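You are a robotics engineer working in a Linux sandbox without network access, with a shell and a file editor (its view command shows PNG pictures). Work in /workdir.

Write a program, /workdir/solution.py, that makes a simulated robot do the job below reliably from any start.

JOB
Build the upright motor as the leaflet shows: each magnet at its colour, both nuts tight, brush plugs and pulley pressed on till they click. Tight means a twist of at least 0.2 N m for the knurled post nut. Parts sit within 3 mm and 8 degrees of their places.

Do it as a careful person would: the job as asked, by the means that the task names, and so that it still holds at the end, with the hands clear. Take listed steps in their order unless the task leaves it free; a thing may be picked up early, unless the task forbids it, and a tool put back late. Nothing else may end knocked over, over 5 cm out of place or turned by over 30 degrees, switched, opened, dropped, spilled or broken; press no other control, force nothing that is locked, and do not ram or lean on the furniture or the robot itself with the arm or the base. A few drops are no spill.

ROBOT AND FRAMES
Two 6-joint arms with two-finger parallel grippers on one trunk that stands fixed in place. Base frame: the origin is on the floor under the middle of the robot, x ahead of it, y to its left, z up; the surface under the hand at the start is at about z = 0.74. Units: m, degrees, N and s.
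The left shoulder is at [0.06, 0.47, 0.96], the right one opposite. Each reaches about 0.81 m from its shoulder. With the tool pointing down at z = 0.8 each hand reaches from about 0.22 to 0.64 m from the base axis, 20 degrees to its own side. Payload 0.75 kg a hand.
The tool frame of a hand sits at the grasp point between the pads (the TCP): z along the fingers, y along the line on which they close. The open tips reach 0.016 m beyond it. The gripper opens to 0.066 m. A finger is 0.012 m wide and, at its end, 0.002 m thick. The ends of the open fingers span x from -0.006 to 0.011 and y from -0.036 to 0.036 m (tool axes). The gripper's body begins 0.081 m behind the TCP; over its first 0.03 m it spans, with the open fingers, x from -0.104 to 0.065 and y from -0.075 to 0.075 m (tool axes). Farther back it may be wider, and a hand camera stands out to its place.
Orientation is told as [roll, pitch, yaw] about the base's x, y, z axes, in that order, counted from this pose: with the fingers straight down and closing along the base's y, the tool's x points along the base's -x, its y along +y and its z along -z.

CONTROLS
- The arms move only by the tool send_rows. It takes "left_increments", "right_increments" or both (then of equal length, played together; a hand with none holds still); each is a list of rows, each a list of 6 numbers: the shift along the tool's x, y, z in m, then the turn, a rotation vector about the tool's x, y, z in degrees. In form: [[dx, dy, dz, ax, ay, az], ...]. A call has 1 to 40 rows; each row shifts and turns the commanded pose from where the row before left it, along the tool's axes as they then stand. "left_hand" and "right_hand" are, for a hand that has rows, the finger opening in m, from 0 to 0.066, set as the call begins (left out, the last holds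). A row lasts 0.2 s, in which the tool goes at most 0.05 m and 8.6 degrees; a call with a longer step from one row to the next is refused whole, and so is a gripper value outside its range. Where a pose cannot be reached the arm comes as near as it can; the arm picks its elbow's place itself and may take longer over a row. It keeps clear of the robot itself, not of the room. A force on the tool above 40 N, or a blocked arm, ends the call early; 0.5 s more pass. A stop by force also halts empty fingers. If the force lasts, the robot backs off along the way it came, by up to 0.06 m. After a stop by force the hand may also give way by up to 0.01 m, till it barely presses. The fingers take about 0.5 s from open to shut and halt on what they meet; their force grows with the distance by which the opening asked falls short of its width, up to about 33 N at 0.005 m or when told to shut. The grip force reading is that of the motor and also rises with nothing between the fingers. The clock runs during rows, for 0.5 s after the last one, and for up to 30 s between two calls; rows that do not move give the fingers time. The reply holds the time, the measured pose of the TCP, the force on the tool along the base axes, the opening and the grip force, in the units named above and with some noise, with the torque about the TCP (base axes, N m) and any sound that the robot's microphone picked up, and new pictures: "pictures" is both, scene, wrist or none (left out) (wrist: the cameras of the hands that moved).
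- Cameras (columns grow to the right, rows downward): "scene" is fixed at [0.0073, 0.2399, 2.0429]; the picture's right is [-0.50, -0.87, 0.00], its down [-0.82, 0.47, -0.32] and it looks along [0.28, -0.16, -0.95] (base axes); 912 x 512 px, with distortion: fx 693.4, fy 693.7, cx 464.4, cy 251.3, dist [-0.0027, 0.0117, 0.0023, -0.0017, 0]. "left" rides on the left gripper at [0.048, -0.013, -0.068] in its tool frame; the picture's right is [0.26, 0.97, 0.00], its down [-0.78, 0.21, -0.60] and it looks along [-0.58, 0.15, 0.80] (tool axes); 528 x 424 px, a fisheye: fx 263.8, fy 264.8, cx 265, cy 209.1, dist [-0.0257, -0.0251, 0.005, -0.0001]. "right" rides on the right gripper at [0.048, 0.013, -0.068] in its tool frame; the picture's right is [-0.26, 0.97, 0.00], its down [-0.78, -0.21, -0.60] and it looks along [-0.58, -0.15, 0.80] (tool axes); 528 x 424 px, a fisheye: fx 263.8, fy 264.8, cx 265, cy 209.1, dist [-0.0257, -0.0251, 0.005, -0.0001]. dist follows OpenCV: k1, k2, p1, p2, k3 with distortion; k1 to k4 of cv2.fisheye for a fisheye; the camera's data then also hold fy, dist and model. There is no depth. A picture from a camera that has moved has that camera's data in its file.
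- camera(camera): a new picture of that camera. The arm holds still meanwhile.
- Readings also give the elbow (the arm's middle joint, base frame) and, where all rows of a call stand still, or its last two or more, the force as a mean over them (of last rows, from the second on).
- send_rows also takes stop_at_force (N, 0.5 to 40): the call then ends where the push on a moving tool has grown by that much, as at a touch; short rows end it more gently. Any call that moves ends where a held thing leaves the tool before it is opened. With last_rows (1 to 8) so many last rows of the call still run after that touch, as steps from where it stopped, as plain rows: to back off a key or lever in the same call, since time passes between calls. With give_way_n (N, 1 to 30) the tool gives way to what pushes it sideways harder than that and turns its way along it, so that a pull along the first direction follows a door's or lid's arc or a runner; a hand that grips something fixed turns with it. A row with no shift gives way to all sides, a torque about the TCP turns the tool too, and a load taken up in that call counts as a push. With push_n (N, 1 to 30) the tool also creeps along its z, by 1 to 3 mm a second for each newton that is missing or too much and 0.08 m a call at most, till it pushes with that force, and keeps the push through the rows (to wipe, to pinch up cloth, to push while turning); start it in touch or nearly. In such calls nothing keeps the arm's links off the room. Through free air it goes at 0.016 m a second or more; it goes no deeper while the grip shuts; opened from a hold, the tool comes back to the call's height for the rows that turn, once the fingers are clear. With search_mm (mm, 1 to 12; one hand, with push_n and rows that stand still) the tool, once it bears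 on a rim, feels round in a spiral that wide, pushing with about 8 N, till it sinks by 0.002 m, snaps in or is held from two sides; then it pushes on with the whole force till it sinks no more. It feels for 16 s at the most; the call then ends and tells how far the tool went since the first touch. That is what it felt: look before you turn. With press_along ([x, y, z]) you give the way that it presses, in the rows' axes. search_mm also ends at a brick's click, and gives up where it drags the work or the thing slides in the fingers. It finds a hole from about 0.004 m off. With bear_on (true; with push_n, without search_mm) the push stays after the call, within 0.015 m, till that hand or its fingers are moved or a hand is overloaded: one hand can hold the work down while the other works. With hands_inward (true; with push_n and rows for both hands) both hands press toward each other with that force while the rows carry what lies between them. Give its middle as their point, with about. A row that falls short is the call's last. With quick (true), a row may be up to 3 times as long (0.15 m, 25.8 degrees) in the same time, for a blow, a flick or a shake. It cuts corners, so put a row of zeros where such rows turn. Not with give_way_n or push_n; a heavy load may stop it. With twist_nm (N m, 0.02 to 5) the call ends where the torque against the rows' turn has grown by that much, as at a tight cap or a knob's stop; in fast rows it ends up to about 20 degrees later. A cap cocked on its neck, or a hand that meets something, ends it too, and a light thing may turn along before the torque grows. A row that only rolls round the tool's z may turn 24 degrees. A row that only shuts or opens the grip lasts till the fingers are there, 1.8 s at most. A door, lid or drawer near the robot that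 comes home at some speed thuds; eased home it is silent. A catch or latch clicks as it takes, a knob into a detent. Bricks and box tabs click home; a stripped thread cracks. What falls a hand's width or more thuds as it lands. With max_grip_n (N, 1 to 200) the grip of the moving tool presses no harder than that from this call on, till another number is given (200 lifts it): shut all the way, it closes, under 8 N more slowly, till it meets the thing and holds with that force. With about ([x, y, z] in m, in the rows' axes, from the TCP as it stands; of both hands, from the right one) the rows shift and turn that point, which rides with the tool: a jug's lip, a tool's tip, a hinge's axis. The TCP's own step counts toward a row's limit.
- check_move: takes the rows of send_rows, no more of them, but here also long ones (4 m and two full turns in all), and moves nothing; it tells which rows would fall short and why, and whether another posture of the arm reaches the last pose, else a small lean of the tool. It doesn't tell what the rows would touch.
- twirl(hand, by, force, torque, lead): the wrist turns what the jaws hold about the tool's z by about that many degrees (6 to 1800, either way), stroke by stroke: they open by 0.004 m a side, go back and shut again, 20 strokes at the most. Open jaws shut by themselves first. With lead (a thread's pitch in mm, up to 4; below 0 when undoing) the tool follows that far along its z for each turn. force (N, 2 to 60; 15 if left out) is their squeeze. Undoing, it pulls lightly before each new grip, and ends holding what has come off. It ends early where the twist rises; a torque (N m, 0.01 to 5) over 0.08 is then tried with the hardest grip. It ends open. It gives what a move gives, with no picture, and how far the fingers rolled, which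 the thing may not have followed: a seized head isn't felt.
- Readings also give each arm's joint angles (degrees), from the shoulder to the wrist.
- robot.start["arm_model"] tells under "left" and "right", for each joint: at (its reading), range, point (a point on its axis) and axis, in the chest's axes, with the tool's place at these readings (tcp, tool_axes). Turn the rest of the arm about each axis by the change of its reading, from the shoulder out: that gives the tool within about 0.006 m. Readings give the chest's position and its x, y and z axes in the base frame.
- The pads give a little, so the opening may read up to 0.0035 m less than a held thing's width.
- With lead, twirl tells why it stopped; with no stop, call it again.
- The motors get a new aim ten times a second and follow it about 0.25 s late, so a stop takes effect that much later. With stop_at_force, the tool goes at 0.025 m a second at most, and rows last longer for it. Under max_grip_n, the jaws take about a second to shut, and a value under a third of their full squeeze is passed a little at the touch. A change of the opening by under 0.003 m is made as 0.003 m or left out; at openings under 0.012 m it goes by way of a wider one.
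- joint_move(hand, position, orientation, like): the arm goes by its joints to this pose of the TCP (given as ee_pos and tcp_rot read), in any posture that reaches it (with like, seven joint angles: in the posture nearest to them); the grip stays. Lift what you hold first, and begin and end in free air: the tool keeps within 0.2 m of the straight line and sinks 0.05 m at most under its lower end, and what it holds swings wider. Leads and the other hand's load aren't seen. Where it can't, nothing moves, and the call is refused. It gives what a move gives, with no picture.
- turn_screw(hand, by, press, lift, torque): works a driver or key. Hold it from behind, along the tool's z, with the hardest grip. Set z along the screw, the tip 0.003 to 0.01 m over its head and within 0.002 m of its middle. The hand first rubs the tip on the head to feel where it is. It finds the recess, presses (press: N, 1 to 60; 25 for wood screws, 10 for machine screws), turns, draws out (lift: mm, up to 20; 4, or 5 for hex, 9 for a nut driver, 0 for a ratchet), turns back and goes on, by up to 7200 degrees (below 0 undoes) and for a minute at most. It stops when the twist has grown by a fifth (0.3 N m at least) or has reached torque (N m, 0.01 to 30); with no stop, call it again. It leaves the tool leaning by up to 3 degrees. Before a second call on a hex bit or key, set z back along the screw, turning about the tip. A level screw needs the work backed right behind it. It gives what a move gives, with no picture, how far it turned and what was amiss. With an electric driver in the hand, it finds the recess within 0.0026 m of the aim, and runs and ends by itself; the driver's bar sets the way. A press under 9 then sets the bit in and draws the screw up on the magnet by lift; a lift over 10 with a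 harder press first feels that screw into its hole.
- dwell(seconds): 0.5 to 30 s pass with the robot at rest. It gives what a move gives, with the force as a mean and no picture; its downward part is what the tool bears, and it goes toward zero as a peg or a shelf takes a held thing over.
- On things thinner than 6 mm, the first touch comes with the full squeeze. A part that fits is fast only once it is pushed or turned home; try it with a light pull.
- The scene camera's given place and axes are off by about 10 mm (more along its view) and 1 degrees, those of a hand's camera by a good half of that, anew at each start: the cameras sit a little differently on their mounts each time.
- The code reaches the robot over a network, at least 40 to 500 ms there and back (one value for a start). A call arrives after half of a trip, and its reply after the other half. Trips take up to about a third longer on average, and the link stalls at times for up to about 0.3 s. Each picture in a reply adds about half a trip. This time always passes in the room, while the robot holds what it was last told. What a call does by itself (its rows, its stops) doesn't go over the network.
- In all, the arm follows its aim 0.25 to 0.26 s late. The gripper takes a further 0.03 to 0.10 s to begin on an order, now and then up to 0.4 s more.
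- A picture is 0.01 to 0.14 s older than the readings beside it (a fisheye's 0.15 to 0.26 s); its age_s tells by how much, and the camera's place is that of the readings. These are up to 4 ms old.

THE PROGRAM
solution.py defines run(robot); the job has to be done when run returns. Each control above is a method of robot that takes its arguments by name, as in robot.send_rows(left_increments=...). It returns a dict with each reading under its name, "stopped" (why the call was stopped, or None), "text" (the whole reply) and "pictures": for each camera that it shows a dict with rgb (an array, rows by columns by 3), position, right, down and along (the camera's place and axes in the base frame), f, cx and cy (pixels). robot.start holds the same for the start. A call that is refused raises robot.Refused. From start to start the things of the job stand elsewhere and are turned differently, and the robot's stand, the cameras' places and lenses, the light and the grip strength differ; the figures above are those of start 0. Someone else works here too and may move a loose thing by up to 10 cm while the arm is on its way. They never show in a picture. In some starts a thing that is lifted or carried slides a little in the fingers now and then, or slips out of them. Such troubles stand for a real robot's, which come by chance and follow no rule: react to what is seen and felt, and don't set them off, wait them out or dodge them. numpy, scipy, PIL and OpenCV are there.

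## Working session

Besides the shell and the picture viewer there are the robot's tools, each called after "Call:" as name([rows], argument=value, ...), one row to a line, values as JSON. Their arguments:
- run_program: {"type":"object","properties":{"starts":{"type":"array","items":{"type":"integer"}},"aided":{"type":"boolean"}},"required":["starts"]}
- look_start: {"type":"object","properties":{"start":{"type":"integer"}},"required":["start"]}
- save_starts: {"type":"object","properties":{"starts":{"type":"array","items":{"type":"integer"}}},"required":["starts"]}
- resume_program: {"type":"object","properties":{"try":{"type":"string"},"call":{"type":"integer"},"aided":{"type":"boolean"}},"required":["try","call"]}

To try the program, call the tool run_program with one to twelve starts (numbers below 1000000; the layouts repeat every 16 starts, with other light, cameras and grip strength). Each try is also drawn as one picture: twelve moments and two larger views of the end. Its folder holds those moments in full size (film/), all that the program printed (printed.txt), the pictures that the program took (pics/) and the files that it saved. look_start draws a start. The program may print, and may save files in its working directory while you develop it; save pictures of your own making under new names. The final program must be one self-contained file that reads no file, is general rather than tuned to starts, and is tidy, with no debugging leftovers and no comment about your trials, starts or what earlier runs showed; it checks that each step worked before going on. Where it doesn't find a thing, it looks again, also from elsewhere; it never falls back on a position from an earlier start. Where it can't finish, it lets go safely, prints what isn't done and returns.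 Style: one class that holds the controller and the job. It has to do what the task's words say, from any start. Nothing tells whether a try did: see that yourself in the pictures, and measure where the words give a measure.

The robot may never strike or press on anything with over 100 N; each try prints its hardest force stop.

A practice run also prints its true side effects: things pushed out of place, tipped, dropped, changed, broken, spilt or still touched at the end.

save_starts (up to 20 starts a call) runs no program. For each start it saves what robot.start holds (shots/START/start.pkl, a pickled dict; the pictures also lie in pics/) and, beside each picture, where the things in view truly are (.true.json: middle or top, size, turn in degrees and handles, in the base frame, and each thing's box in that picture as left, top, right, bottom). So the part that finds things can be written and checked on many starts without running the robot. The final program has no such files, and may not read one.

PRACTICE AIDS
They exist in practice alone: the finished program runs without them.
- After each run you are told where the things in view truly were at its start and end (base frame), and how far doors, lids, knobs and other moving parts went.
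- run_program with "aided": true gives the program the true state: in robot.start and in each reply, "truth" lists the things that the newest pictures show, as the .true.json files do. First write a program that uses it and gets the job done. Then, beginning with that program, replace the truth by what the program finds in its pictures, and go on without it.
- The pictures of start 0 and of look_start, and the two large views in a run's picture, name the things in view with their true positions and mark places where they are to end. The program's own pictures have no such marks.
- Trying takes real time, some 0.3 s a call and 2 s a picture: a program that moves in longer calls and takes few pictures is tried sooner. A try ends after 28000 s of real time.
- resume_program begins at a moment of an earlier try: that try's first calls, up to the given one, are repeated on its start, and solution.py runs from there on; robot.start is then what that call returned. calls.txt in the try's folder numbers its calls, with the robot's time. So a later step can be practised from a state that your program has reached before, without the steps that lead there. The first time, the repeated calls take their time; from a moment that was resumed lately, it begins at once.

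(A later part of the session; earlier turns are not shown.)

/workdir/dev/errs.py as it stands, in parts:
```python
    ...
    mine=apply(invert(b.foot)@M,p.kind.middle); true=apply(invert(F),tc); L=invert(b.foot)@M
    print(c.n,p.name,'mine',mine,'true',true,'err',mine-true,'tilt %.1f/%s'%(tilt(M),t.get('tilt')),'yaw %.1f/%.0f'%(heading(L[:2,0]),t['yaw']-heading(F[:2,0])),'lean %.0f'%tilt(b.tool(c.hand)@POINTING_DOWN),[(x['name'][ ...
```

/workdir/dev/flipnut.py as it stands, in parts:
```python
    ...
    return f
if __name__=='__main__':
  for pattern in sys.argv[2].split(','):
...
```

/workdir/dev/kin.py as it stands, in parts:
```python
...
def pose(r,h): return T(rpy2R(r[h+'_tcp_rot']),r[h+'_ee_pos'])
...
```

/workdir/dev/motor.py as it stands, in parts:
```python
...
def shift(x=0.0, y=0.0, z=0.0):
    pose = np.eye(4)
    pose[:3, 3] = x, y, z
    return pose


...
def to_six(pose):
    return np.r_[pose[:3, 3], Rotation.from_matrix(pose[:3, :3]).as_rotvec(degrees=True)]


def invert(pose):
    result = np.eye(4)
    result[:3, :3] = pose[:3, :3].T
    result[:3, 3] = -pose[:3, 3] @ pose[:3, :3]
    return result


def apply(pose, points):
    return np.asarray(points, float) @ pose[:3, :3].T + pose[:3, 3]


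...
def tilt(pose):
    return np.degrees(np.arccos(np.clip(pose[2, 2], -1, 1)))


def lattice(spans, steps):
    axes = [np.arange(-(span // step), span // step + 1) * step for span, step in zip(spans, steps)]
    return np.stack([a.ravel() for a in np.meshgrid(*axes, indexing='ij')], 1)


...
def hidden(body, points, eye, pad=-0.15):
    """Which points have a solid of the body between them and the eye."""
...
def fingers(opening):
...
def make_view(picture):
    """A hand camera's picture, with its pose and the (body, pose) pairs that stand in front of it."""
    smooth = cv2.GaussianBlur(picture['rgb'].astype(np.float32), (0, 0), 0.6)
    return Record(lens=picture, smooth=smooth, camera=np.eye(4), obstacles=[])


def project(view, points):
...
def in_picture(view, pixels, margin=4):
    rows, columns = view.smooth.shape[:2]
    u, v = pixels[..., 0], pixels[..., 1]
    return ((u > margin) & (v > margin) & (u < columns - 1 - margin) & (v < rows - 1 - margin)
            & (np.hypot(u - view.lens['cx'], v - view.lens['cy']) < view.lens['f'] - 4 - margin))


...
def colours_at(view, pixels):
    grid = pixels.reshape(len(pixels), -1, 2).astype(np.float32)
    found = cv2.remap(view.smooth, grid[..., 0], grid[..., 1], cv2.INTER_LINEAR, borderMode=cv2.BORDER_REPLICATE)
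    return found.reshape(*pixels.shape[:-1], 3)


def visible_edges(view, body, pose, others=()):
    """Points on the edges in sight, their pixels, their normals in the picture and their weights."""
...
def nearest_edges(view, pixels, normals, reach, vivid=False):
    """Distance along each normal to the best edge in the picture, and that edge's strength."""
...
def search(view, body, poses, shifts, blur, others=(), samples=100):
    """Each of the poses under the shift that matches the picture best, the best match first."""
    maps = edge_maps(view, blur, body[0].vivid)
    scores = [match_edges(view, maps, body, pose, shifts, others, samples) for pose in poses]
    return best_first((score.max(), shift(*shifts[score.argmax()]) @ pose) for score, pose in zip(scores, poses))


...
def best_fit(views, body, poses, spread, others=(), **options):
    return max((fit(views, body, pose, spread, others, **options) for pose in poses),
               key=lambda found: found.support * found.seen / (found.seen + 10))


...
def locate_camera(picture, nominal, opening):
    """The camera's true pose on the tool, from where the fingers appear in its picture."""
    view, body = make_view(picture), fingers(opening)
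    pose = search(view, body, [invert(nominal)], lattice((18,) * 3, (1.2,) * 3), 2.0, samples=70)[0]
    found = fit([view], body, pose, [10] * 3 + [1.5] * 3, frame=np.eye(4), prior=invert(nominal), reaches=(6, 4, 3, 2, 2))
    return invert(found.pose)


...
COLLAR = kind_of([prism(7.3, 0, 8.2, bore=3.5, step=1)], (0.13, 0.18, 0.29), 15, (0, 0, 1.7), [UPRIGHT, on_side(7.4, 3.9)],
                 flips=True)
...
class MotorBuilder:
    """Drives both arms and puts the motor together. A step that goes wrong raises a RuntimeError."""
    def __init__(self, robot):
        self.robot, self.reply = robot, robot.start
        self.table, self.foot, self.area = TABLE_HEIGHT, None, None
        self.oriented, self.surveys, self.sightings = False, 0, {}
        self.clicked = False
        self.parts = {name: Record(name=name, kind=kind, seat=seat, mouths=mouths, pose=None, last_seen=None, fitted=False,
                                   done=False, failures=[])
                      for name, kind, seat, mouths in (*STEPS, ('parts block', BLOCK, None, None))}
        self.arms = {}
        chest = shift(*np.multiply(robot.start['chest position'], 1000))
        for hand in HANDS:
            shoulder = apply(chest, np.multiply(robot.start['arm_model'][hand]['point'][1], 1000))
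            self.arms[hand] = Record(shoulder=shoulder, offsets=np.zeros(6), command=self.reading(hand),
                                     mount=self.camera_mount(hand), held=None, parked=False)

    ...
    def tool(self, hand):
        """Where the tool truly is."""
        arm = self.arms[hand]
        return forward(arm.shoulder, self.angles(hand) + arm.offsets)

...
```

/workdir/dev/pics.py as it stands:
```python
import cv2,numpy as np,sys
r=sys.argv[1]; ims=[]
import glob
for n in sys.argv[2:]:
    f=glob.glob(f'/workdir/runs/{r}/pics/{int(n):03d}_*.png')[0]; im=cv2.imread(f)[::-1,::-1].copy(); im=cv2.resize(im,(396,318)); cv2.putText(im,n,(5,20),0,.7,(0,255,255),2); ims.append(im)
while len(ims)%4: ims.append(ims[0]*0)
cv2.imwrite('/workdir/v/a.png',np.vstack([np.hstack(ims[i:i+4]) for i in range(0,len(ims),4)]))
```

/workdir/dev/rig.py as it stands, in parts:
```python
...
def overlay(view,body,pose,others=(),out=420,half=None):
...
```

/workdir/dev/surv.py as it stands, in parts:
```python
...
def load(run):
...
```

```bash
cd /workdir && ls dev; cat dev/rig.py; cat dev/wrapper.py; cat py build; python3 dev/pics.py 061_start331 244 252 254 259 265 269 270 272; sed -n 255,272p runs/061_start331/calls.txt
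```

```text
__pycache__
armstat.py
asm.py
bot.py
bristat.py
briyaw.py
cal.py
cal2.py
calls.py
cases.py
crowded.py
depths.py
dims.py
dropped.py
drops.py
drops2.py
drops3.py
ed.py
effort.py
errs.py
fake.py
fake2.py
farbridge.py
farpicks.py
feet.py
feet2.py
final.py
final_055.py
fing.py
flipnut.py
g
gaps.py
geofit.py
held.py
hosts.py
kin.py
layouts.py
lying.py
lyplan.py
lyrest.py
lytruth.py
mag.py
mag2.py
magslide.py
magstat.py
magyaw.py
models.py
mont.py
motor.py
motor028.py
motor030.py
motor031.py
moved.py
moves.py
nudge.py
nuts.py
opdrift.py
opens.py
peckbias.py
pecks.py
pecks2.py
peek.py
perch.py
pic.py
pics.py
plans.py
plot.py
plugs.py
randplans.py
replay.py
respot.py
rig.py
rim.py
rims.py
sheet.py
sheet2.py
sights.py
slack.py
sol_026.py
strip.py
stroke315.py
strokes.py
strokes2.py
struck.py
surv.py
surv2.py
tails.py
tmp_a.py
toppled.py
tr.py
track.py
upto.py
vis.py
wrapper.py
wrapper_copy.py
"""dev harness: logs calls, checkpoints the builder"""
import pickle, numpy as np, time, os, cv2, glob
cv2.setNumThreads(1)
np.set_printoptions(precision=2, suppress=True, linewidth=200)
class Logged:
    base=0
    def __init__(s, robot):
        s._r=robot; s.start=robot.start; s.Refused=robot.Refused; s.log=[dict(name='start',kw={},r=robot.start,tag='')]; s.tag=''
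    def __getattr__(s,name):
        def f(**kw):
            r=getattr(s._r,name)(**kw); s.log.append(dict(name=name,kw=kw,r=r,tag=s.tag)); return r
        return f
    def save(s): pickle.dump(s.log,open('log.pkl','wb'))
def truth(r,name): return [t for t in r.get('truth',[]) if name in t['name']]
def true_pose(t):
    """pose of a part (my frames) from a truth entry"""
    import motor as m
    c=np.array(t['centre'])*1e3; n=t['name']; yaw=t['yaw']; h=t['size'][2]*1e3
    if 'foot' in n or 'block' in n: yaw+=90
    if 'plug' in n and c[2]<750: return m.shift(*c)@m.turn('z',yaw)@m.turn('y',-90)@m.shift(z=-15.5)
    if 'plug' in n: h=31
    M=m.shift(*c)@m.turn('z',yaw)@m.shift(z=-h/2)
    return M@m.shift(-5.9) if 'magnet' in n else M
def layout(s):
    import json
    d={}
    for f in glob.glob(f'/workdir/shots/{s%16}/pics/*.true.json'):
        for t in json.load(open(f))['things']:
            if 'centre' in t and 'size' in t: d[(t['name'],tuple(t['centre']))]=t
    return list(d.values())
def true_poses(things,correct=np.eye(4)):
    import motor as m
    out={}
    for name in [s[0] for s in m.STEPS]+['parts block']:
        key={'ring':'yoke ring','left nut':'nut','right nut':'nut','left plug':'brush plug','right plug':'brush plug'}.get(name,name)
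        T=sorted([t for t in things if key in t['name']],key=lambda t:-t['centre'][1])
        if T: out[name]=correct@true_pose(T[-1] if 'right' in name else T[0])
    return out
def fill(b,things,correct=np.eye(4)):
    import motor as m
    for k,v in true_poses(things,correct).items(): b.parts[k].pose=v
    b.area=m.Delaunay(np.vstack([[pose[:2,3] for _,pose in b.scenery()],b.foot[:2,3]+m.lattice((100,150),(100,150))]))
def overlay(view,body,pose,others=(),out=420,half=None):
    import motor as m
    _,uv,_,_=m.visible_edges(view,body,pose,others)
    if not len(uv): uv=np.array([[264.,212]]); half=200
    c=(uv.min(0)+uv.max(0))/2; half=half or (uv.max(0)-uv.min(0)).max()/2+14; s=out/2/half
    im=cv2.warpAffine(view.lens['rgb'][:,:,::-1],np.array([[-s,0,out/2+s*c[0]],[0,-s,out/2+s*c[1]]]),(out,out),flags=cv2.INTER_CUBIC)
    im=(255*(im/255.)**.75).astype(np.uint8)
    for u in uv: cv2.circle(im,tuple(int(v) for v in (out/2-(u-c)*s)*4),3,(0,255,0),-1,cv2.LINE_8,2)
    return im
KINDS='RING RED_MAGNET BLUE_MAGNET ARMATURE COLLAR BRIDGE NUT PLUG PULLEY BLOCK'.split()
def instrument(b,R,folder='dbg'):
    os.makedirs(folder,exist_ok=True); out=open('debug.txt','a')
    def debug(tag,view,body,found,info=None):
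        n=len(R.log)-1+R.base; line=f"{n} {tag} "+(f"sup {found.support:.2f} n {found.seen:.0f} " if found is not None else '')+(' '.join(str(x if isinstance(x,(str,list,bool)) else np.round(x,2)) for x in info) if isinstance(info,tuple) else str(info))
        if tag=='DONE':
            line+=f" t={b.reply['time_s']:.0f} "+str([(t['name'][:9],(np.array(t['centre'])*1e3).round().astype(int).tolist(),t['yaw'],t.get('tilt')) for t in [t for l in R.log if l['r'].get('pictures') for t in [l['r'].get('truth',[])]][-1] if (info.split()[-1] in t['name'] or 'foot' in t['name']) and 'centre' in t and 'size' in t])
        out.write(line+'\n'); out.flush()
        if tag in('DONE','MISHAP','route'): checkpoint(b,R,f'{n:04d}')
        if view is not None:
            im=overlay(view,body,found.pose); cv2.putText(im,f'{n} {tag} {found.support:.2f}',(4,14),0,.5,(0,0,255),1); cv2.imwrite(f"{folder}/{n:04d}_{tag.replace(' ','_')}.jpg",im)
    b.debug=debug; record_cases(b,R)
def record_cases(b,R):
    os.makedirs('cases',exist_ok=True)
    def wrap(name):
        old=getattr(b,name)
        def f(*a):
            checkpoint(b,R,f"cases/{len(R.log)-1+R.base:04d}_{name}_{a[0] if isinstance(a[0],str) else getattr(a[0],'name','')}".replace(' ','-')); return old(*a)
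        setattr(b,name,f)
    for name in 'confirm refit_held refit_motor refit_host gap_under'.split(): wrap(name)
def checkpoint(b,R,name):
    d={k:v for k,v in b.__dict__.items() if k not in('robot','debug','reply') and not callable(v)}
    import sys; m=sys.modules[type(b).__module__]
    kinds={id(getattr(m,k)):k for k in KINDS}
    class P(pickle.Pickler):
        def persistent_id(s,o): return kinds.get(id(o))
    with open(f'{name}.pkl' if '/' in name else f'ck_{name}.pkl','wb') as f: P(f).dump((d,len(R.log)-1+R.base))
def restore(b,R,path):
    import motor as m
    class U(pickle.Unpickler):
        def persistent_load(s,k): return getattr(m,k.upper(),None)
    d,R.base=U(open(path,'rb')).load(); b.__dict__.update(d); b.robot=R; b.reply=R.start
    if isinstance(b.sightings,list): b.sightings={(h,*q):(s,1) for h,q,s in b.sightings}
    names=[s[0] for s in m.STEPS]; last=max([i for i,n in enumerate(names) if b.parts[n].fitted or any(a.held is b.parts[n] for a in b.arms.values())],default=-1)
    for i,n in enumerate(names+['parts block']):
        if not hasattr(b.parts[n],'done'): b.parts[n].done=i<last
        if not hasattr(b.parts[n],'failures'): b.parts[n].failures=[]
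def notes(r): return [l for l in r['text'].split('\n') if not l.startswith(('left_','right_','chest','left joints','right joints'))]
def all_truth(log):
    d={}
    for l in log:
        for t in l['r'].get('truth',[]):
            if 'centre' in t and 'size' in t: d.setdefault((t['name'],tuple(np.round(t['centre'],2))),t)
    return list(d.values())
def resume(robot,run,n):
    """builder as it stood after call n of an earlier try (held/fitted state is that of the last checkpoint)"""
    import motor as m, dims
    L=dims.log_of(run); b=dims.builder(run,n); n0=b.robot.base; R=Logged(robot); R.base=n
    for l in L[n0+1:n+1]:
        b.reply=l['r']
        for h in m.HANDS:
            if h+'_increments' in l['kw']:
                a=b.arms[h]; a.parked=False
                for row in l['kw'][h+'_increments']: a.command=a.command@m.from_six(np.array(row)*[1e3,1e3,1e3,1,1,1])
                if l['r']['stopped']: a.command=b.reading(h)
    b.robot=R; b.reply=robot.start; instrument(b,R); return b,R
def seen_truth(b,*names): return [(t['name'][:4],(np.array(t['centre'])*1e3).round().astype(int).tolist(),t['yaw']) for t in b.reply.get('truth',[]) if any(n in t['name'] for n in names) and 'centre' in t and t['centre'][2]>.77]
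import sys, traceback
sys.path.insert(0, '/workdir/dev')
from rig import Logged, instrument
import motor


def run(robot):
    R = Logged(robot)
    try:
        b = motor.MotorBuilder(R)
        instrument(b, R)
        b.build()
        print('time', R.log[-1]['r']['time_s'], 'calls', len(R.log))
    except Exception:
        traceback.print_exc(file=sys.stdout)
    finally:
        R.save()
#!/bin/bash
export PYTHONPATH=$PYTHONPATH:/workdir/dev
export OMP_NUM_THREADS=1 OPENBLAS_NUM_THREADS=1
exec python3 "$@"
#!/bin/bash
cd /workdir; cat src/[a-z]_*.py > dev/motor.py
255 692.0 s send_rows
256 693.5 s send_rows
257 694.4 s send_rows
258 696.1 s send_rows
259 698.2 s send_rows
260 699.3 s send_rows
261 702.4 s send_rows
262 710.5 s send_rows
263 711.4 s send_rows
264 713.4 s send_rows
265 714.3 s send_rows
266 716.2 s send_rows
267 718.7 s send_rows
268 720.4 s send_rows
269 722.7 s send_rows
270 723.6 s send_rows
271 731.7 s send_rows
272 734.2 s send_rows
```

View /workdir/v/a.png

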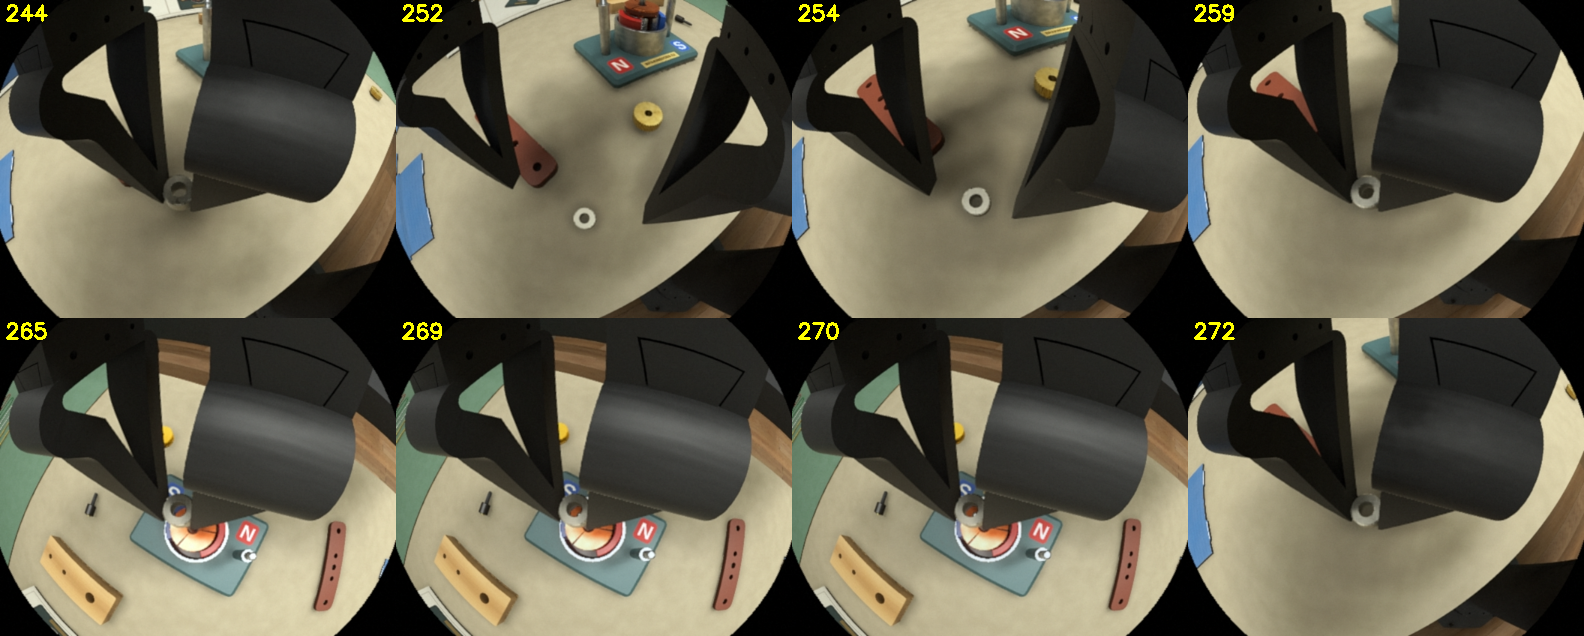

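```bash
cd /workdir && cat > dev/dimcollar.py <<'E'
import motor as m, numpy as np, json, cv2, pickle, glob, sys, rig
from scipy.spatial.transform import Rotation
def pic(run,n,hand='left'):
    p=json.load(open(f'/workdir/runs/{run}/pics/{n:03d}_{hand}.json')); p['rgb']=cv2.imread(f'/workdir/runs/{run}/pics/{n:03d}_{hand}.png')[:,:,::-1].copy(); return p
def nominal(hand):
    s=-1 if hand=='left' else 1
    c=m.shift(48,13*s,-68); c[:3,:3]=Rotation.from_matrix(np.transpose([[-.26*s,.97,0],[-.78,-.21*s,-.6],[-.58,-.15*s,.8]])).as_matrix(); return c
def camera(p):
    c=m.shift(*np.multiply(p['position'],1000)); c[:3,:3]=Rotation.from_matrix(np.transpose([p[k] for k in('right','down','along')])).as_matrix(); return c
if __name__=='__main__':
    run=sys.argv[1]; mount=m.locate_camera(pic(run,0),nominal('left'),66); print(m.to_six(m.invert(nominal('left'))@mount))
    ims=[]
    for n in map(int,sys.argv[2:]):
        p=pic(run,n); v=m.make_view(p); tool=camera(p)@m.invert(nominal('left')); v.camera=tool@mount; v.obstacles=[(m.fingers(14),tool)]
        guess=m.shift(*m.apply(tool,m.FINGERTIP))@m.shift(z=-1.7)
        st=m.search(v,m.COLLAR.body,[guess],m.lattice((5,2,4),(.5,.5,1))@tool[:3,:3].T,1.0)[0]
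        f=m.best_fit([v],m.COLLAR.body,[st,guess],[1.5,.5,1.5,3,3,.01],frame=tool@m.shift(*m.FINGERTIP))
        pts,uv,nm,w=m.visible_edges(v,m.COLLAR.body,f.pose); d,s=m.nearest_edges(v,uv,nm,2)
        print(n,f'{f.support:.2f} {f.seen:.0f}',m.apply(m.invert(tool),f.pose[:3,3]),'tilt %.1f'%m.tilt(f.pose),'weak',round(w@(s<=4)/w.sum(),2),'off',round(w@((s>4)&(abs(d)>1.1))/w.sum(),2))
        im=rig.overlay(v,m.COLLAR.body,f.pose,out=320,half=36); cv2.putText(im,f'{n} {f.support:.2f}',(4,14),0,.5,(0,0,255),1); ims.append(im)
    while len(ims)%5: ims.append(ims[0]*0)
    cv2.imwrite('/workdir/v/a.png',np.vstack([np.hstack(ims[i:i+5]) for i in range(0,len(ims),5)]))
E
./build; ./py dev/dimcollar.py 061_start331 204 210 213 214 216 231 237 240 259 265 269 272 286 292 296 374 379 382 385 399 404 408 318 322 351
```

```text
[-7.95  5.63  2.85  0.56  0.58  0.13]
204 0.19 15 [ 3.91  0.1  17.58] tilt 0.3 weak 0.8 off 0.0
210 0.33 12 [ 3.61  0.25 17.16] tilt 0.3 weak 0.59 off 0.08
213 0.52 15 [ 4.31  0.09 17.78] tilt 0.4 weak 0.38 off 0.06
214 0.22 8 [ 3.51  0.17 17.29] tilt 0.3 weak 0.46 off 0.18
216 0.26 15 [ 3.9   0.09 17.5 ] tilt 0.4 weak 0.72 off 0.0Traceback (most recent call last):
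  File "/workdir/dev/dimcollar.py", line 18, in <module>
    pts,uv,nm,w=m.visible_edges(v,m.COLLAR.body,f.pose); d,s=m.nearest_edges(v,uv,nm,2)
                                                             ~~~~~~~~~~~~~~~^^^^^^^^^^^
  File "/workdir/dev/motor.py", line 358, in nearest_edges
    profile = sum(colours_at(view, across + k * (normals[:, ::-1] * [-1, 1])[:, None]) for k in (-1, 0, 1)) / 3
              ~~~^^^^^^^^^^^^^^^^^^^^^^^^^^^^^^^^^^^^^^^^^^^^^^^^^^^^^^^^^^^^^^^^^^^^^^^^^^^^^^^^^^^^^^^^^^
  File "/workdir/dev/motor.py", line 358, in <genexpr>
    profile = sum(colours_at(view, across + k * (normals[:, ::-1] * [-1, 1])[:, None]) for k in (-1, 0, 1)) / 3
                  ~~~~~~~~~~^^^^^^^^^^^^^^^^^^^^^^^^^^^^^^^^^^^^^^^^^^^^^^^^^^^^^^^^^^
  File "/workdir/dev/motor.py", line 332, in colours_at
    grid = pixels.reshape(len(pixels), -1, 2).astype(np.float32)
           ~~~~~~~~~~~~~~^^^^^^^^^^^^^^^^^^^^
ValueError: cannot reshape array of size 0 into shape (0,newaxis,2)
```

View /workdir/v/a.png

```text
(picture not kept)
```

```bash
cd /workdir && sed -i 's/d,s=m.nearest_edges(v,uv,nm,2)/d,s=m.nearest_edges(v,uv,nm,2) if len(uv) else (w,w)/; s/w.sum(),2)/(w.sum()+1e-9),2)/g' dev/dimcollar.py && ./py dev/dimcollar.py 061_start331 204 210 213 214 216 231 237 240 259 265 269 272 286 292 296 374 379 382 385 399 404 408 318 322 351; sed -n 183,240p solution.py
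```

```text
[-7.95  5.63  2.85  0.56  0.58  0.13]
204 0.19 15 [ 3.91  0.1  17.58] tilt 0.3 weak 0.8 off 0.0
210 0.33 12 [ 3.61  0.25 17.16] tilt 0.3 weak 0.59 off 0.08
213 0.52 15 [ 4.31  0.09 17.78] tilt 0.4 weak 0.38 off 0.06
214 0.22 8 [ 3.51  0.17 17.29] tilt 0.3 weak 0.46 off 0.18
216 0.26 15 [ 3.9   0.09 17.5 ] tilt 0.4 weak 0.72 off 0.0
231 0.00 0 [ 2.66 -0.   13.69] tilt 0.0 weak 0.0 off 0.0
237 0.00 0 [ 0.61  0.46 19.69] tilt 0.0 weak 0.0 off 0.0
240 0.00 0 [ 0.11  0.96 21.69] tilt 0.0 weak 0.0 off 0.0
259 0.00 0 [-0.14  1.01 21.64] tilt 0.0 weak 0.0 off 0.0
265 0.34 20 [ 2.5  -0.42 18.43] tilt 1.9 weak 0.37 off 0.29
269 0.42 21 [ 3.32  0.02 17.61] tilt 0.5 weak 0.26 off 0.34
272 0.00 0 [-0.59  2.01 21.66] tilt 0.0 weak 0.0 off 0.0
286 0.00 0 [ 3.71 -0.5  15.65] tilt 0.0 weak 0.0 off 0.0
292 0.97 6 [ 3.28 -0.1  17.62] tilt 0.1 weak 0.0 off 0.0
296 0.83 6 [ 3.3   0.02 17.35] tilt 0.2 weak 0.0 off 0.17
374 0.00 0 [ 2.48 -0.49 18.56] tilt 0.0 weak 0.0 off 0.0
379 0.00 0 [ 1.53  0.94 21.53] tilt 0.0 weak 0.0 off 0.0
382 0.00 0 [ 1.53  0.94 21.53] tilt 0.0 weak 0.0 off 0.0
385 0.00 0 [ 1.49  0.43 20.55] tilt 0.0 weak 0.0 off 0.0
399 0.82 22 [ 3.54 -0.02 17.89] tilt 0.3 weak 0.08 off 0.08
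404 0.78 20 [ 2.44  0.98 21.47] tilt 2.4 weak 0.05 off 0.17
408 0.79 23 [ 3.36  0.38 18.77] tilt 2.6 weak 0.03 off 0.21
318 0.85 10 [ 1.55 -0.21 17.63] tilt 0.5 weak 0.0 off 0.2
322 0.59 12 [ 1.85 -0.42 18.2 ] tilt 1.1 weak 0.0 off 0.33
351 0.00 0 [-0.51  0.99 16.69] tilt 0.0 weak 0.0 off 0.0


def within(solid, points, pad):
    """Which points, given from a prism's axis, lie in its cross-section."""
    inside = length(np.maximum(np.abs(points) - solid.core, 0)) < solid.radius + pad
    if solid.bore:
        inside &= length(points) > solid.bore - pad
    for x, y, r in solid.holes:
        inside &= length(points + solid.at - (x, y)) > r - pad
    if solid.arc:
        off = wrap(np.degrees(np.arctan2(points[..., 1], points[..., 0])) - sum(solid.arc) / 2)
        inside &= np.abs(off) < (solid.arc[1] - solid.arc[0]) / 2 + np.degrees(pad / solid.radius)
    return inside


def outline(body, eye):
    """A body's edges, with the outlines that its round sides have from the eye."""
    found = []
    for solid in body:
        found.append(solid.lines)
        for centre, start, end in solid.corners:
            way = eye[:2] - centre
            if length(way) > 1.05 * solid.radius:
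                for side in (1, -1):
                    angle = heading(way) + side * np.degrees(np.arccos(solid.radius / length(way)))
                    if (angle - start) % 360 <= end - start:
                        point = centre + polar(solid.radius, angle)
                        line = line_edge([*point, solid.low], [*point, solid.high], solid.step)
                        found.append(np.c_[line, np.full(len(line), solid.weight)])
    return np.vstack(found)


def hidden(body, points, eye, pad=-0.15):
    """Which points have a solid of the body between them and the eye."""
    result = np.zeros(len(points), bool)
    way = eye - points
    rise, run = np.where(np.abs(way[:, 2]) < 1e-6, 1e-6, way[:, 2]), length(way[:, :2]) ** 2 + 1e-9
    for solid in body:
        if solid.planes is not None:
            rate = way @ solid.planes[:, :3].T
            t = (pad - points @ solid.planes[:, :3].T - solid.planes[:, 3]) / np.where(np.abs(rate) < 1e-9, 1e-9, rate)
            result |= np.where(rate < 0, t, 0).max(1).clip(0) < np.where(rate >= 0, t, 1).min(1).clip(None, 1)
        elif solid.high - solid.low > 0.35:
            origin = points[:, :2] - solid.at
            b = (origin * way[:, :2]).sum(1)
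            square = b * b - run * (length(origin) ** 2 - (length(solid.core) + solid.radius + pad) ** 2)
            root = np.sqrt(np.maximum(square, 0))
            low, high = (solid.low - pad - points[:, 2]) / rise, (solid.high + pad - points[:, 2]) / rise
            enter = np.maximum(np.maximum((-b - root) / run, np.minimum(low, high)), 0)
            leave = np.minimum(np.minimum((-b + root) / run, np.maximum(low, high)), 1)
            i = np.flatnonzero((square > 0) & (leave > enter) & ~result)
            if len(i):
                t = enter[i, None] + (leave - enter)[i, None] * np.linspace(0.01, 0.99, 14)
                result[i] = within(solid, origin[i, None] + t[..., None] * way[i, None, :2], pad).any(1)
    return result


def skin_of(body):
```

View /workdir/v/a.png

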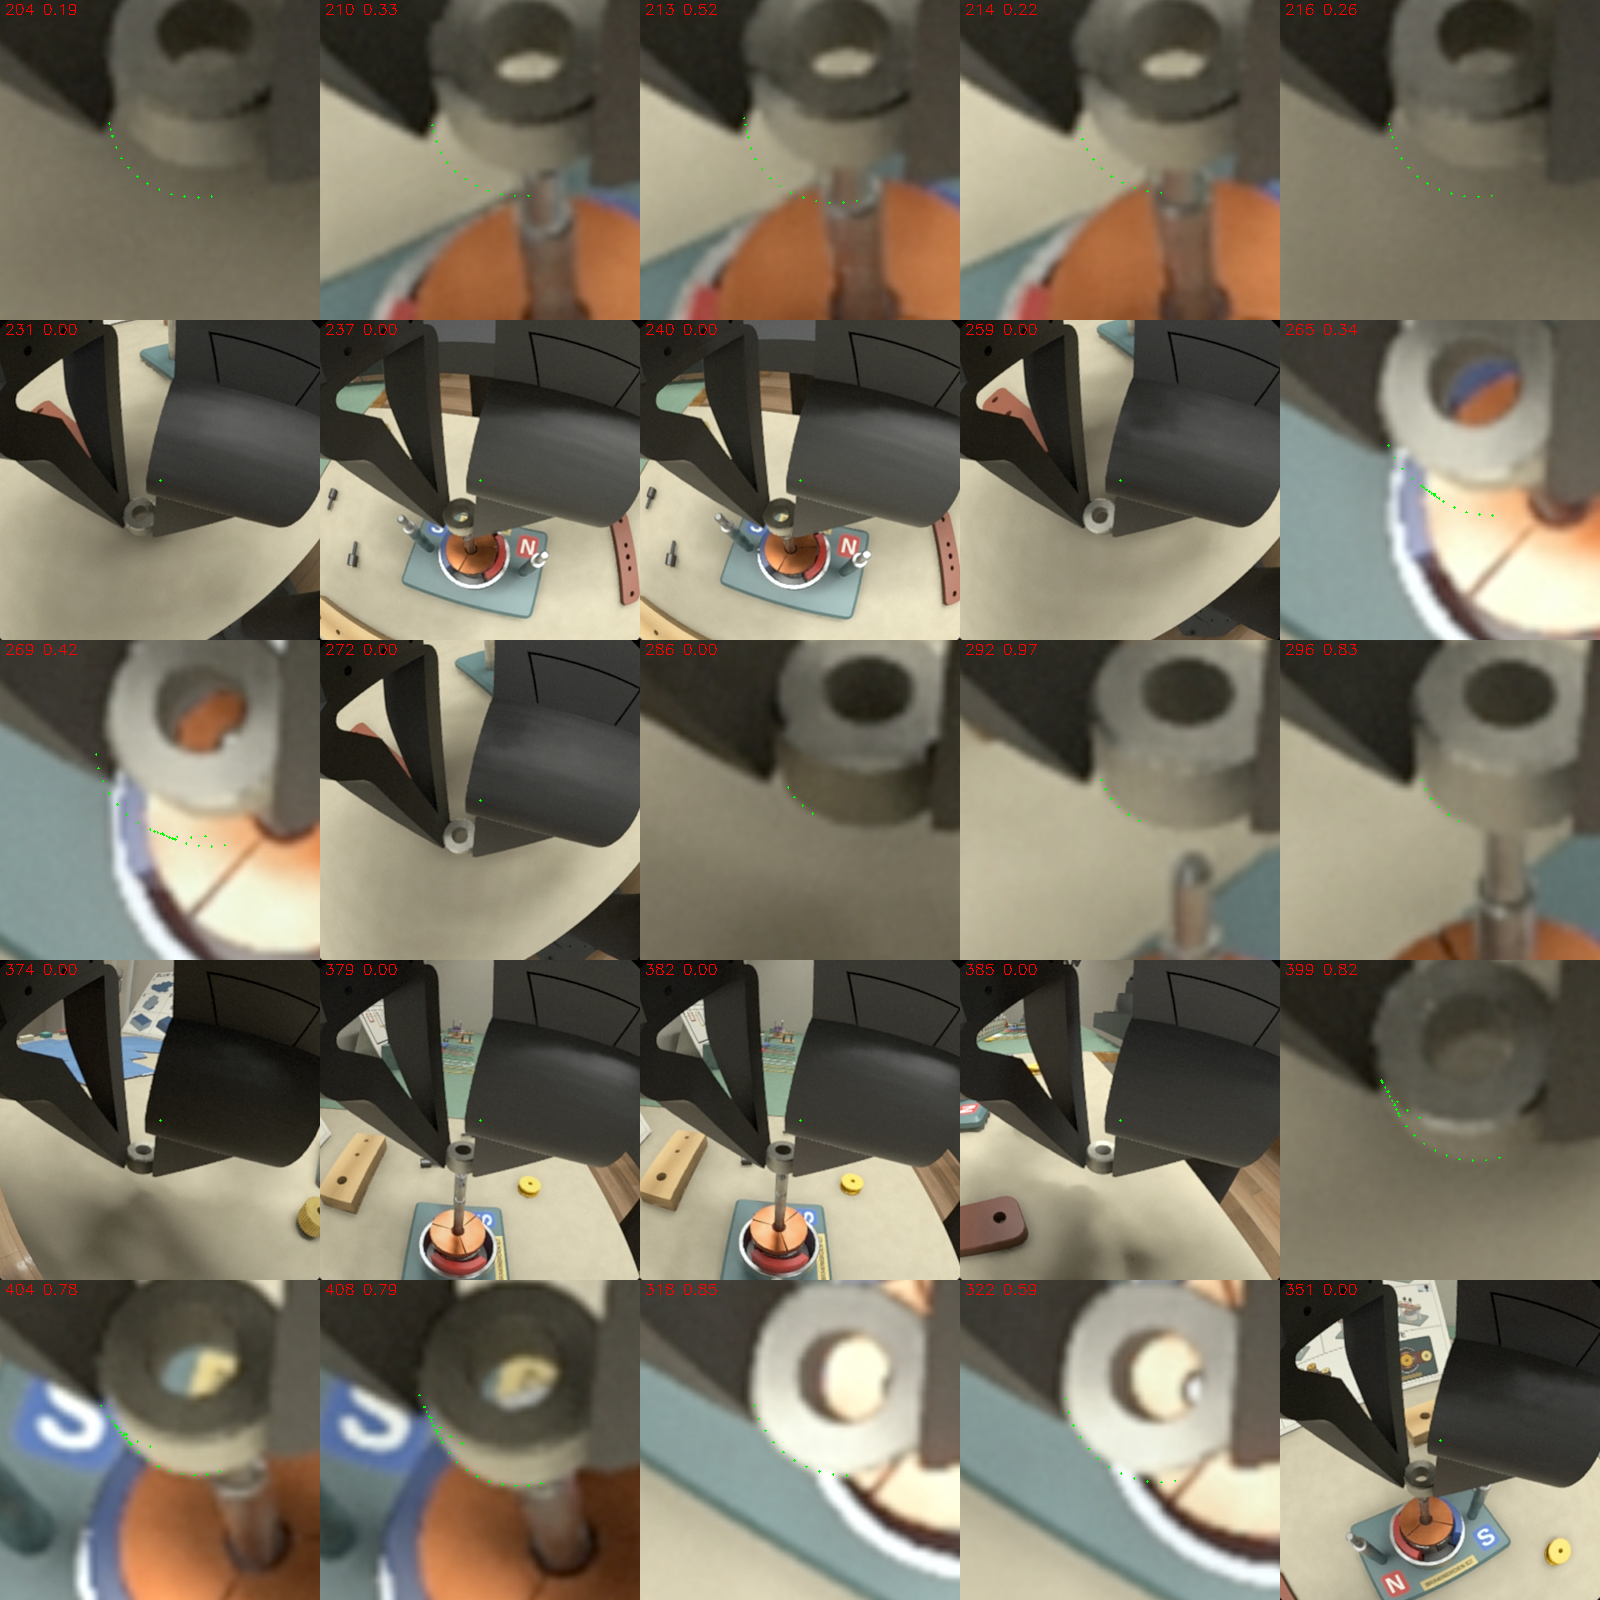

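```bash
cd /workdir && cat > dev/mask.py <<'E'
import motor as m, numpy as np, cv2, sys
from dimcollar import *
def draw(rgb_p,mount,opening,fingers=None,S=3):
    v=m.make_view(rgb_p); v.camera=mount
    im=(255*(rgb_p['rgb'][:,:,::-1]/255.)**.55).astype(np.uint8); im=cv2.resize(im,None,fx=S,fy=S,interpolation=cv2.INTER_CUBIC)
    body=(fingers or m.fingers)(opening)
    for k,solid in enumerate(body):
        sk=solid.skin; pts=[]
        from scipy.spatial import ConvexHull
        c=m.apply(m.invert(mount),sk); keep=c[:,2]>1
        # dense hull
        H=ConvexHull(sk); dense=np.vstack([sk[a]+(sk[b]-sk[a])*np.linspace(0,1,40)[:,None] for s in H.simplices for a,b in((s[0],s[1]),(s[1],s[2]),(s[0],s[2]))])
        mask=np.zeros(im.shape[:2],np.uint8)
        g=np.stack(np.meshgrid(np.arange(-60,60,.25),np.arange(-60,60,.25)),-1).reshape(-1,2); P=np.c_[g,np.full(len(g),17.)]
        hid=m.hidden([solid],P,mount[:3,3],.4).reshape(480,480).astype(np.uint8)
        edge=(hid-cv2.erode(hid,np.ones((3,3),np.uint8))).reshape(-1)>0
        for u in m.project(v,P[edge]): cv2.circle(im,tuple(int(x) for x in (u+.5)*S),1,[(0,255,0),(0,0,255)][k%2],-1)
    return im[::-1,::-1]
if __name__=='__main__':
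    run=sys.argv[1]; mount=m.locate_camera(pic(run,0),nominal('left'),66); print(mount[:3,3])
    ims=[draw(pic(run,n),mount,o)[200:1000,450:1250] for n,o in((379,14),(433,27))]
    cv2.imwrite('/workdir/v/a.png',np.hstack(ims))
E
./py dev/mask.py 061_start331
```

```text
[ 39.94 -19.08 -69.1 ]
```

View /workdir/v/a.png

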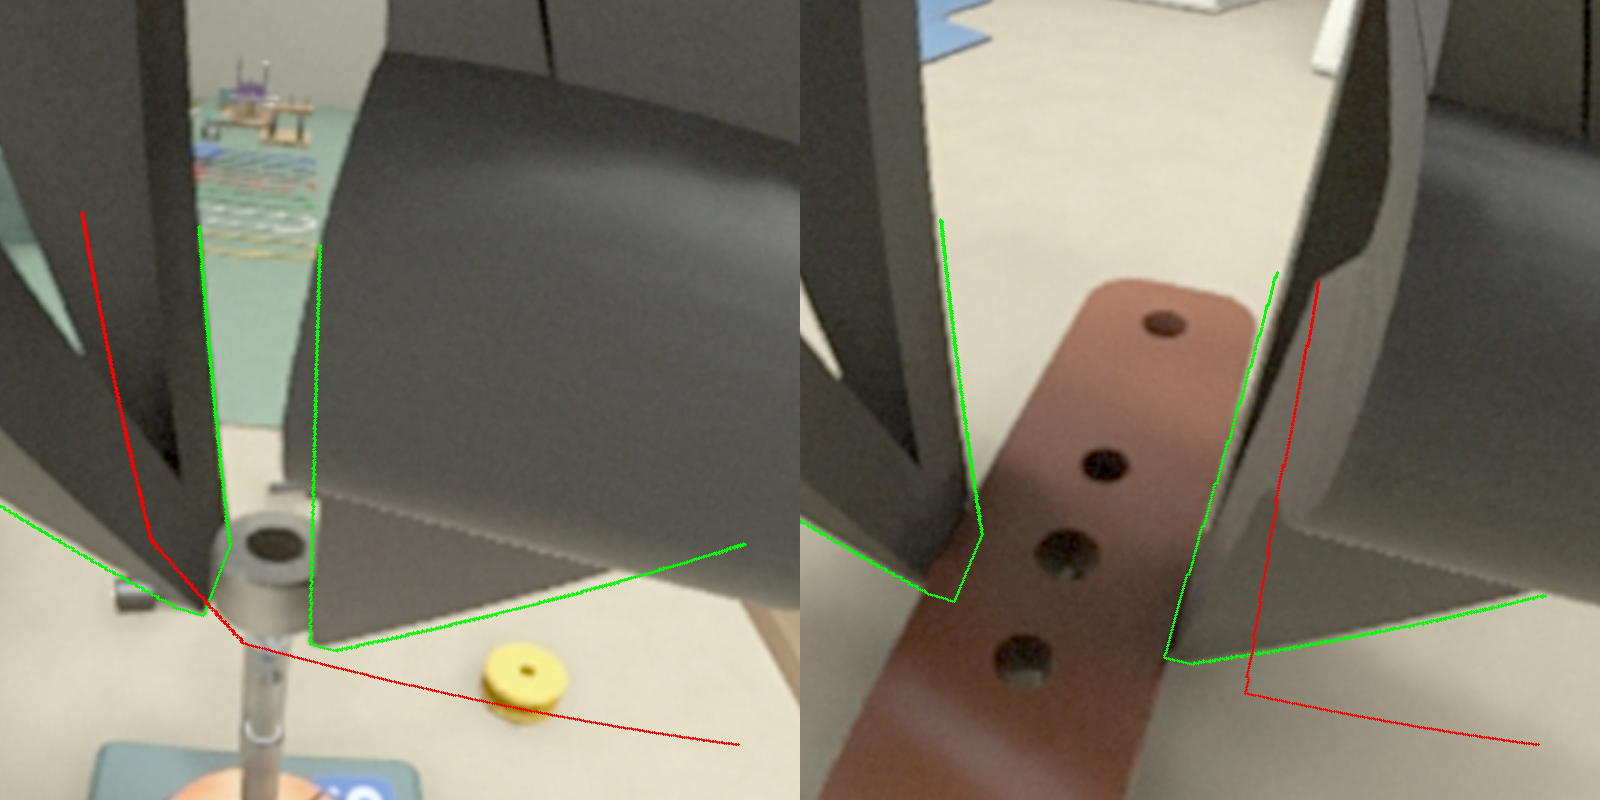

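```bash
cd /workdir; sed -n 1,40p dev/dims.py; ls runs/*/log.pkl | wc -l; ls runs/*/log.pkl | tail -70 | sed 's/runs.//; s/.log.pkl//' | tr '\n' ' '; grep -n "fingers(\|FINGERS\|\.jaws" solution.py; free -g | head -2; nproc
```

```text
"""offline: rebuild views from a run's log, fit model dimensions"""
from rig import *
from motor import *
import sys, motor
class Fake:
    def __init__(s,start): s.start=start
def blank(start=None):
    old=MotorBuilder.camera_mount; MotorBuilder.camera_mount=lambda s,h:shift(48,-13*HANDS[h],-68)
    b=MotorBuilder(Fake(start or pickle.load(open('/workdir/shots/0/start.pkl','rb')))); MotorBuilder.camera_mount=old; return b
def rundir(run): return sorted(glob.glob(f'/workdir/runs/{run}*'),key=len)[0]
def builder(run,n):
    """state at the last checkpoint at or before call n"""
    b=blank(); f=rundir(run)+'/ck_cal.pkl' if n=='cal' else [f for f in sorted(glob.glob(rundir(run)+'/ck_0*.pkl')+glob.glob(rundir(run)+'/ck_1*.pkl')) if int(f[-8:-4])<=n][-1]
    restore(b,b.robot,f); return b
def log_of(run): return pickle.load(open(rundir(run)+'/log.pkl','rb'))
def view_at(b,L,n,base=0):
    r=L[n-base]['r']; b.reply=r; hand=[h for h in r['pictures'] if h!='scene'][0]
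    v=make_view(r['pictures'][hand]); v.hand,v.angles,v.jaws,v.n=hand,b.angles(hand),fingers(b.opening(hand)),n
    return b.situate(v)
def talk(b): b.debug=lambda tag,view,body,found,info=None: print(tag,f"sup {found.support:.2f} n {found.seen:.0f}" if found else '',*([x if isinstance(x,(str,list,bool)) else np.round(x,2) for x in info] if isinstance(info,tuple) else [info]))
def dimfit(model,g,free,items,reaches=(5,4,3,2,2),sig=2.,pose_sd=(10,10,10,5,5,.01)):
    """items: [view, pose, others, group]; poses in a group move together (in the body frame)"""
    g0=dict(g); groups=sorted({it[3] for it in items}); nf=len(free)
    for reach in reaches:
        A=[];D=[];W=[]
        for v,M,others,grp in items:
            eye=apply(invert(M),v.camera[:3,3]); body=model(g); E=outline(body,eye)
            ok=~hidden(body,E[:,:3],eye)&in_sight(v,apply(M,E[:,:3]),others); i=np.flatnonzero(ok)
            P=apply(M,E[i,:3]); uv=project(v,P); al=(project(v,P+.05*E[i,3:6]@M[:3,:3].T)-uv)/.05; sc=length(al)+1e-9; n=al[:,::-1]*[1,-1]/sc[:,None]
            d,st=nearest_edges(v,uv,n,reach); J=np.zeros((len(i),nf+6*len(groups)))
            for a,key in enumerate(free):
                for e in (.002,-.002):
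                    E2=outline(model({**g,key:g[key]+e}),eye)
                    if len(E2)==len(E): J[:,a]=((project(v,apply(M,E2[i,:3]))-uv)*n).sum(1)/e; break
            k=nf+6*groups.index(grp)
            J[:,k:k+6]=np.stack([((project(v,apply(M@from_six(e),E[i,:3]))-uv)*n).sum(1)/1e-3 for e in np.eye(6)*1e-3],1)
            A.append(J);D.append(d);W.append(np.minimum(st,20)/20*E[i,6]*np.minimum(1,sc/1.5))
        A=np.vstack(A);d=np.concatenate(D);w0=np.concatenate(W);x=np.zeros(A.shape[1])
        pr=np.r_[np.full(nf,1/sig**2),np.tile(1/np.square(pose_sd),len(groups))]; b0=np.r_[[g0[k]-g[k] for k in free],np.zeros(6*len(groups))]
        for c in (reach,reach/2,reach/3,reach/4):
182
042_start123 043_start130 043_start135 043_start137 043_start140 043_start141 043_start142 044_start144 044_start145 044_start146 044_start147 044_start148 044_start149 045_start150 045_start152 045_start154 045_start155 045_start156 045_start157 045_start159 045_start173 047_start207 048_start208 048_start209 048_start210 048_start211 048_start212 048_start213 048_start214 048_start215 049_start216 049_start217 049_start218 049_start219 049_start220 049_start221 049_start222 049_start223 050_start208 050_start209 050_start213 050_start215 050_start216 050_start220 050_start222 050_start223 051_start208 051_start211 051_start215 051_start217 051_start218 051_start223 052_start208 052_start211 052_start213 052_start215 052_start217 052_start218 052_start220 052_start223 054_start300 054_start301 054_start307 056_start315 060_start1 060_start3 060_start315 060_start6 060_start8 060_start9 260:FINGERS = {side: finger(side) for side in (1, -1)}
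263:def fingers(opening):
265:    for side, solids in FINGERS.items():
539:    view, body = make_view(picture), fingers(opening)
885:        view.hand, view.angles, view.jaws = hand, self.angles(hand), fingers(self.opening(hand))
892:        view.camera, view.obstacles = tool @ arm.mount, [(view.jaws, tool)]
961:        points = skin_of(fingers(WIDE_OPEN) + HOUSING)
1100:        arm, jaws = self.arms[hand], fingers(opening)
1523:        sunk = self.table + 0.6 - apply(goal, skin_of(fingers(self.opening(hand))))[:, 2].min()
               total        used        free      shared  buff/cache   available
Mem:               3           0           3           0           0           3
2
```

```bash
cd /workdir && cat > dev/roots.py <<'E'
import glob, pickle, numpy as np, motor as m, gc
from dimcollar import *
out=[]; seen=set()
for f in sorted(glob.glob('/workdir/runs/0[345]*/log.pkl'))[::-1]:
    s=f.split('start')[1].split('/')[0]
    if s in seen: continue
    try: L=pickle.load(open(f,'rb'))
    except Exception as e: continue
    if 'pictures' not in L[0]['r'] or 'left' not in L[0]['r']['pictures'] or L[0]['r']['time_s']>0: continue
    seen.add(s)
    b=m.MotorBuilder(type('F',(),dict(start=L[0]['r'])))
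    for h in m.HANDS:
        c=[(n,l['r']) for n,l in enumerate(L) if h in (l['r'].get('pictures') or {}) and l['r'][h+'_gripper_width']<.0155]
        if c:
            out.append(dict(run=f.split('/')[3],hand=h,mount=b.arms[h].mount,pics=[(n,r[h+'_gripper_width']*1e3,r['pictures'][h]) for n,r in (c[0],c[-1])]))
            print(out[-1]['run'],h,b.arms[h].mount[:3,3].round(1),flush=True)
    del L,b; gc.collect()
pickle.dump(out,open('/workdir/v/roots.pkl','wb'))
E
timeout 570 ./py dev/roots.py > v/roots.txt; wc -l v/roots.txt; ./py - <<'E'
import pickle,numpy as np
o=pickle.load(open('/workdir/v/roots.pkl','rb'))
P=np.array([d['mount'][:3,3]*[1,-1 if d['hand']=='left' else 1,1] for d in o]); print(P.mean(0),P.std(0),P.min(0),P.max(0))
for i in np.argsort(-P[:,1])[:12]: print(i,o[i]['run'],o[i]['hand'],P[i].round(1))
E
```

```text
105 v/roots.txt
[ 47.04113017  11.75266399 -67.09959632] [4.80298565 3.20467237 5.81568658] [ 36.77834526   3.68566118 -80.63792883] [ 59.19962473  19.20168035 -54.83491696]
50 042_start120 right [ 50.7  19.2 -69.1]
59 040_start96 right [ 55.9  18.7 -73.9]
53 042_start114 left [ 56.6  18.1 -69.1]
52 042_start118 right [ 51.2  17.9 -78.1]
74 038_start26 right [ 52.2  17.8 -80.3]
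26 045_start154 left [ 49.5  17.3 -75.1]
33 044_start149 right [ 44.5  17.1 -65.7]
1 054_start301 left [ 46.1  15.9 -64. ]
62 040_start101 left [ 43.9  15.8 -56.6]
70 038_start46 right [ 48.5  15.8 -71.2]
3 050_start222 right [ 52.5  15.5 -67.8]
43 043_start135 right [ 50.   15.4 -76.1]
```

```bash
cd /workdir && cat > dev/roots2.py <<'E'
import pickle,numpy as np,motor as m,cv2
from dimcollar import *
o=pickle.load(open('/workdir/v/roots.pkl','rb'))
o.append(dict(run='331',hand='left',mount=m.locate_camera(pic('061_start331',0),nominal('left'),66),pics=[(379,14,pic('061_start331',379))]))
S=16; im=np.full((1000,900,3),255,np.uint8); P=lambda x,z:(int((x-5)*S),int((z+85)*S))
lines=[]
for d in o:
    s=-1 if d['hand']=='left' else 1; c=d['mount'][:3,3]
    for n,op,p in d['pics']:
        v=m.make_view(p); v.camera=d['mount']
        th=np.arange(10,70,.1); ys=s*(op/2+np.arange(20,28,1.))
        dist=np.hypot(c[0]-26,c[2]+48)
        pts=np.stack(np.broadcast_arrays(c[0]-dist*np.sin(np.radians(th))[:,None],ys[None],c[2]+dist*np.cos(np.radians(th))[:,None]),-1)
        uv=m.project(v,pts); ok=m.in_picture(v,uv).all(1); col=m.colours_at(v,uv).mean(-1)
        g=np.median(np.log(col[:-8]+5)-np.log(col[8:]+5),1)*ok[4:-4]; k=g.argmax()
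        if g[k]>.3:
            t=np.radians(th[k+4]); lines.append((c[0],c[2],t))
            cv2.line(im,P(c[0],c[2]),P(c[0]-60*np.sin(t),c[2]+60*np.cos(t)),(0,0,255) if d['run']=='331' else (160,160,160),1,cv2.LINE_AA)
R=[(17.5,-36),(25.5,-41),(31.5,-46),(33.5,-56),(31.5,-70),(0,-80)]
cv2.polylines(im,[np.array([P(*r) for r in R])],False,(255,0,0),2)
cv2.line(im,P(8.13,16),P(24.1,-64),(0,160,0),2)
for x in range(10,60,5): cv2.putText(im,str(x),P(x,-83),0,.5,(0,0,0)); cv2.line(im,P(x,-85),P(x,-20),(230,210,200))
for z in range(-80,-20,5): cv2.putText(im,str(z),P(5,z),0,.5,(0,0,0)); cv2.line(im,P(5,z),P(60,z),(230,210,200))
cv2.imwrite('/workdir/v/a.png',im); pickle.dump(lines,open('/workdir/v/lines.pkl','wb')); print(len(lines))
E
./py dev/roots2.py
```

```text
158
```

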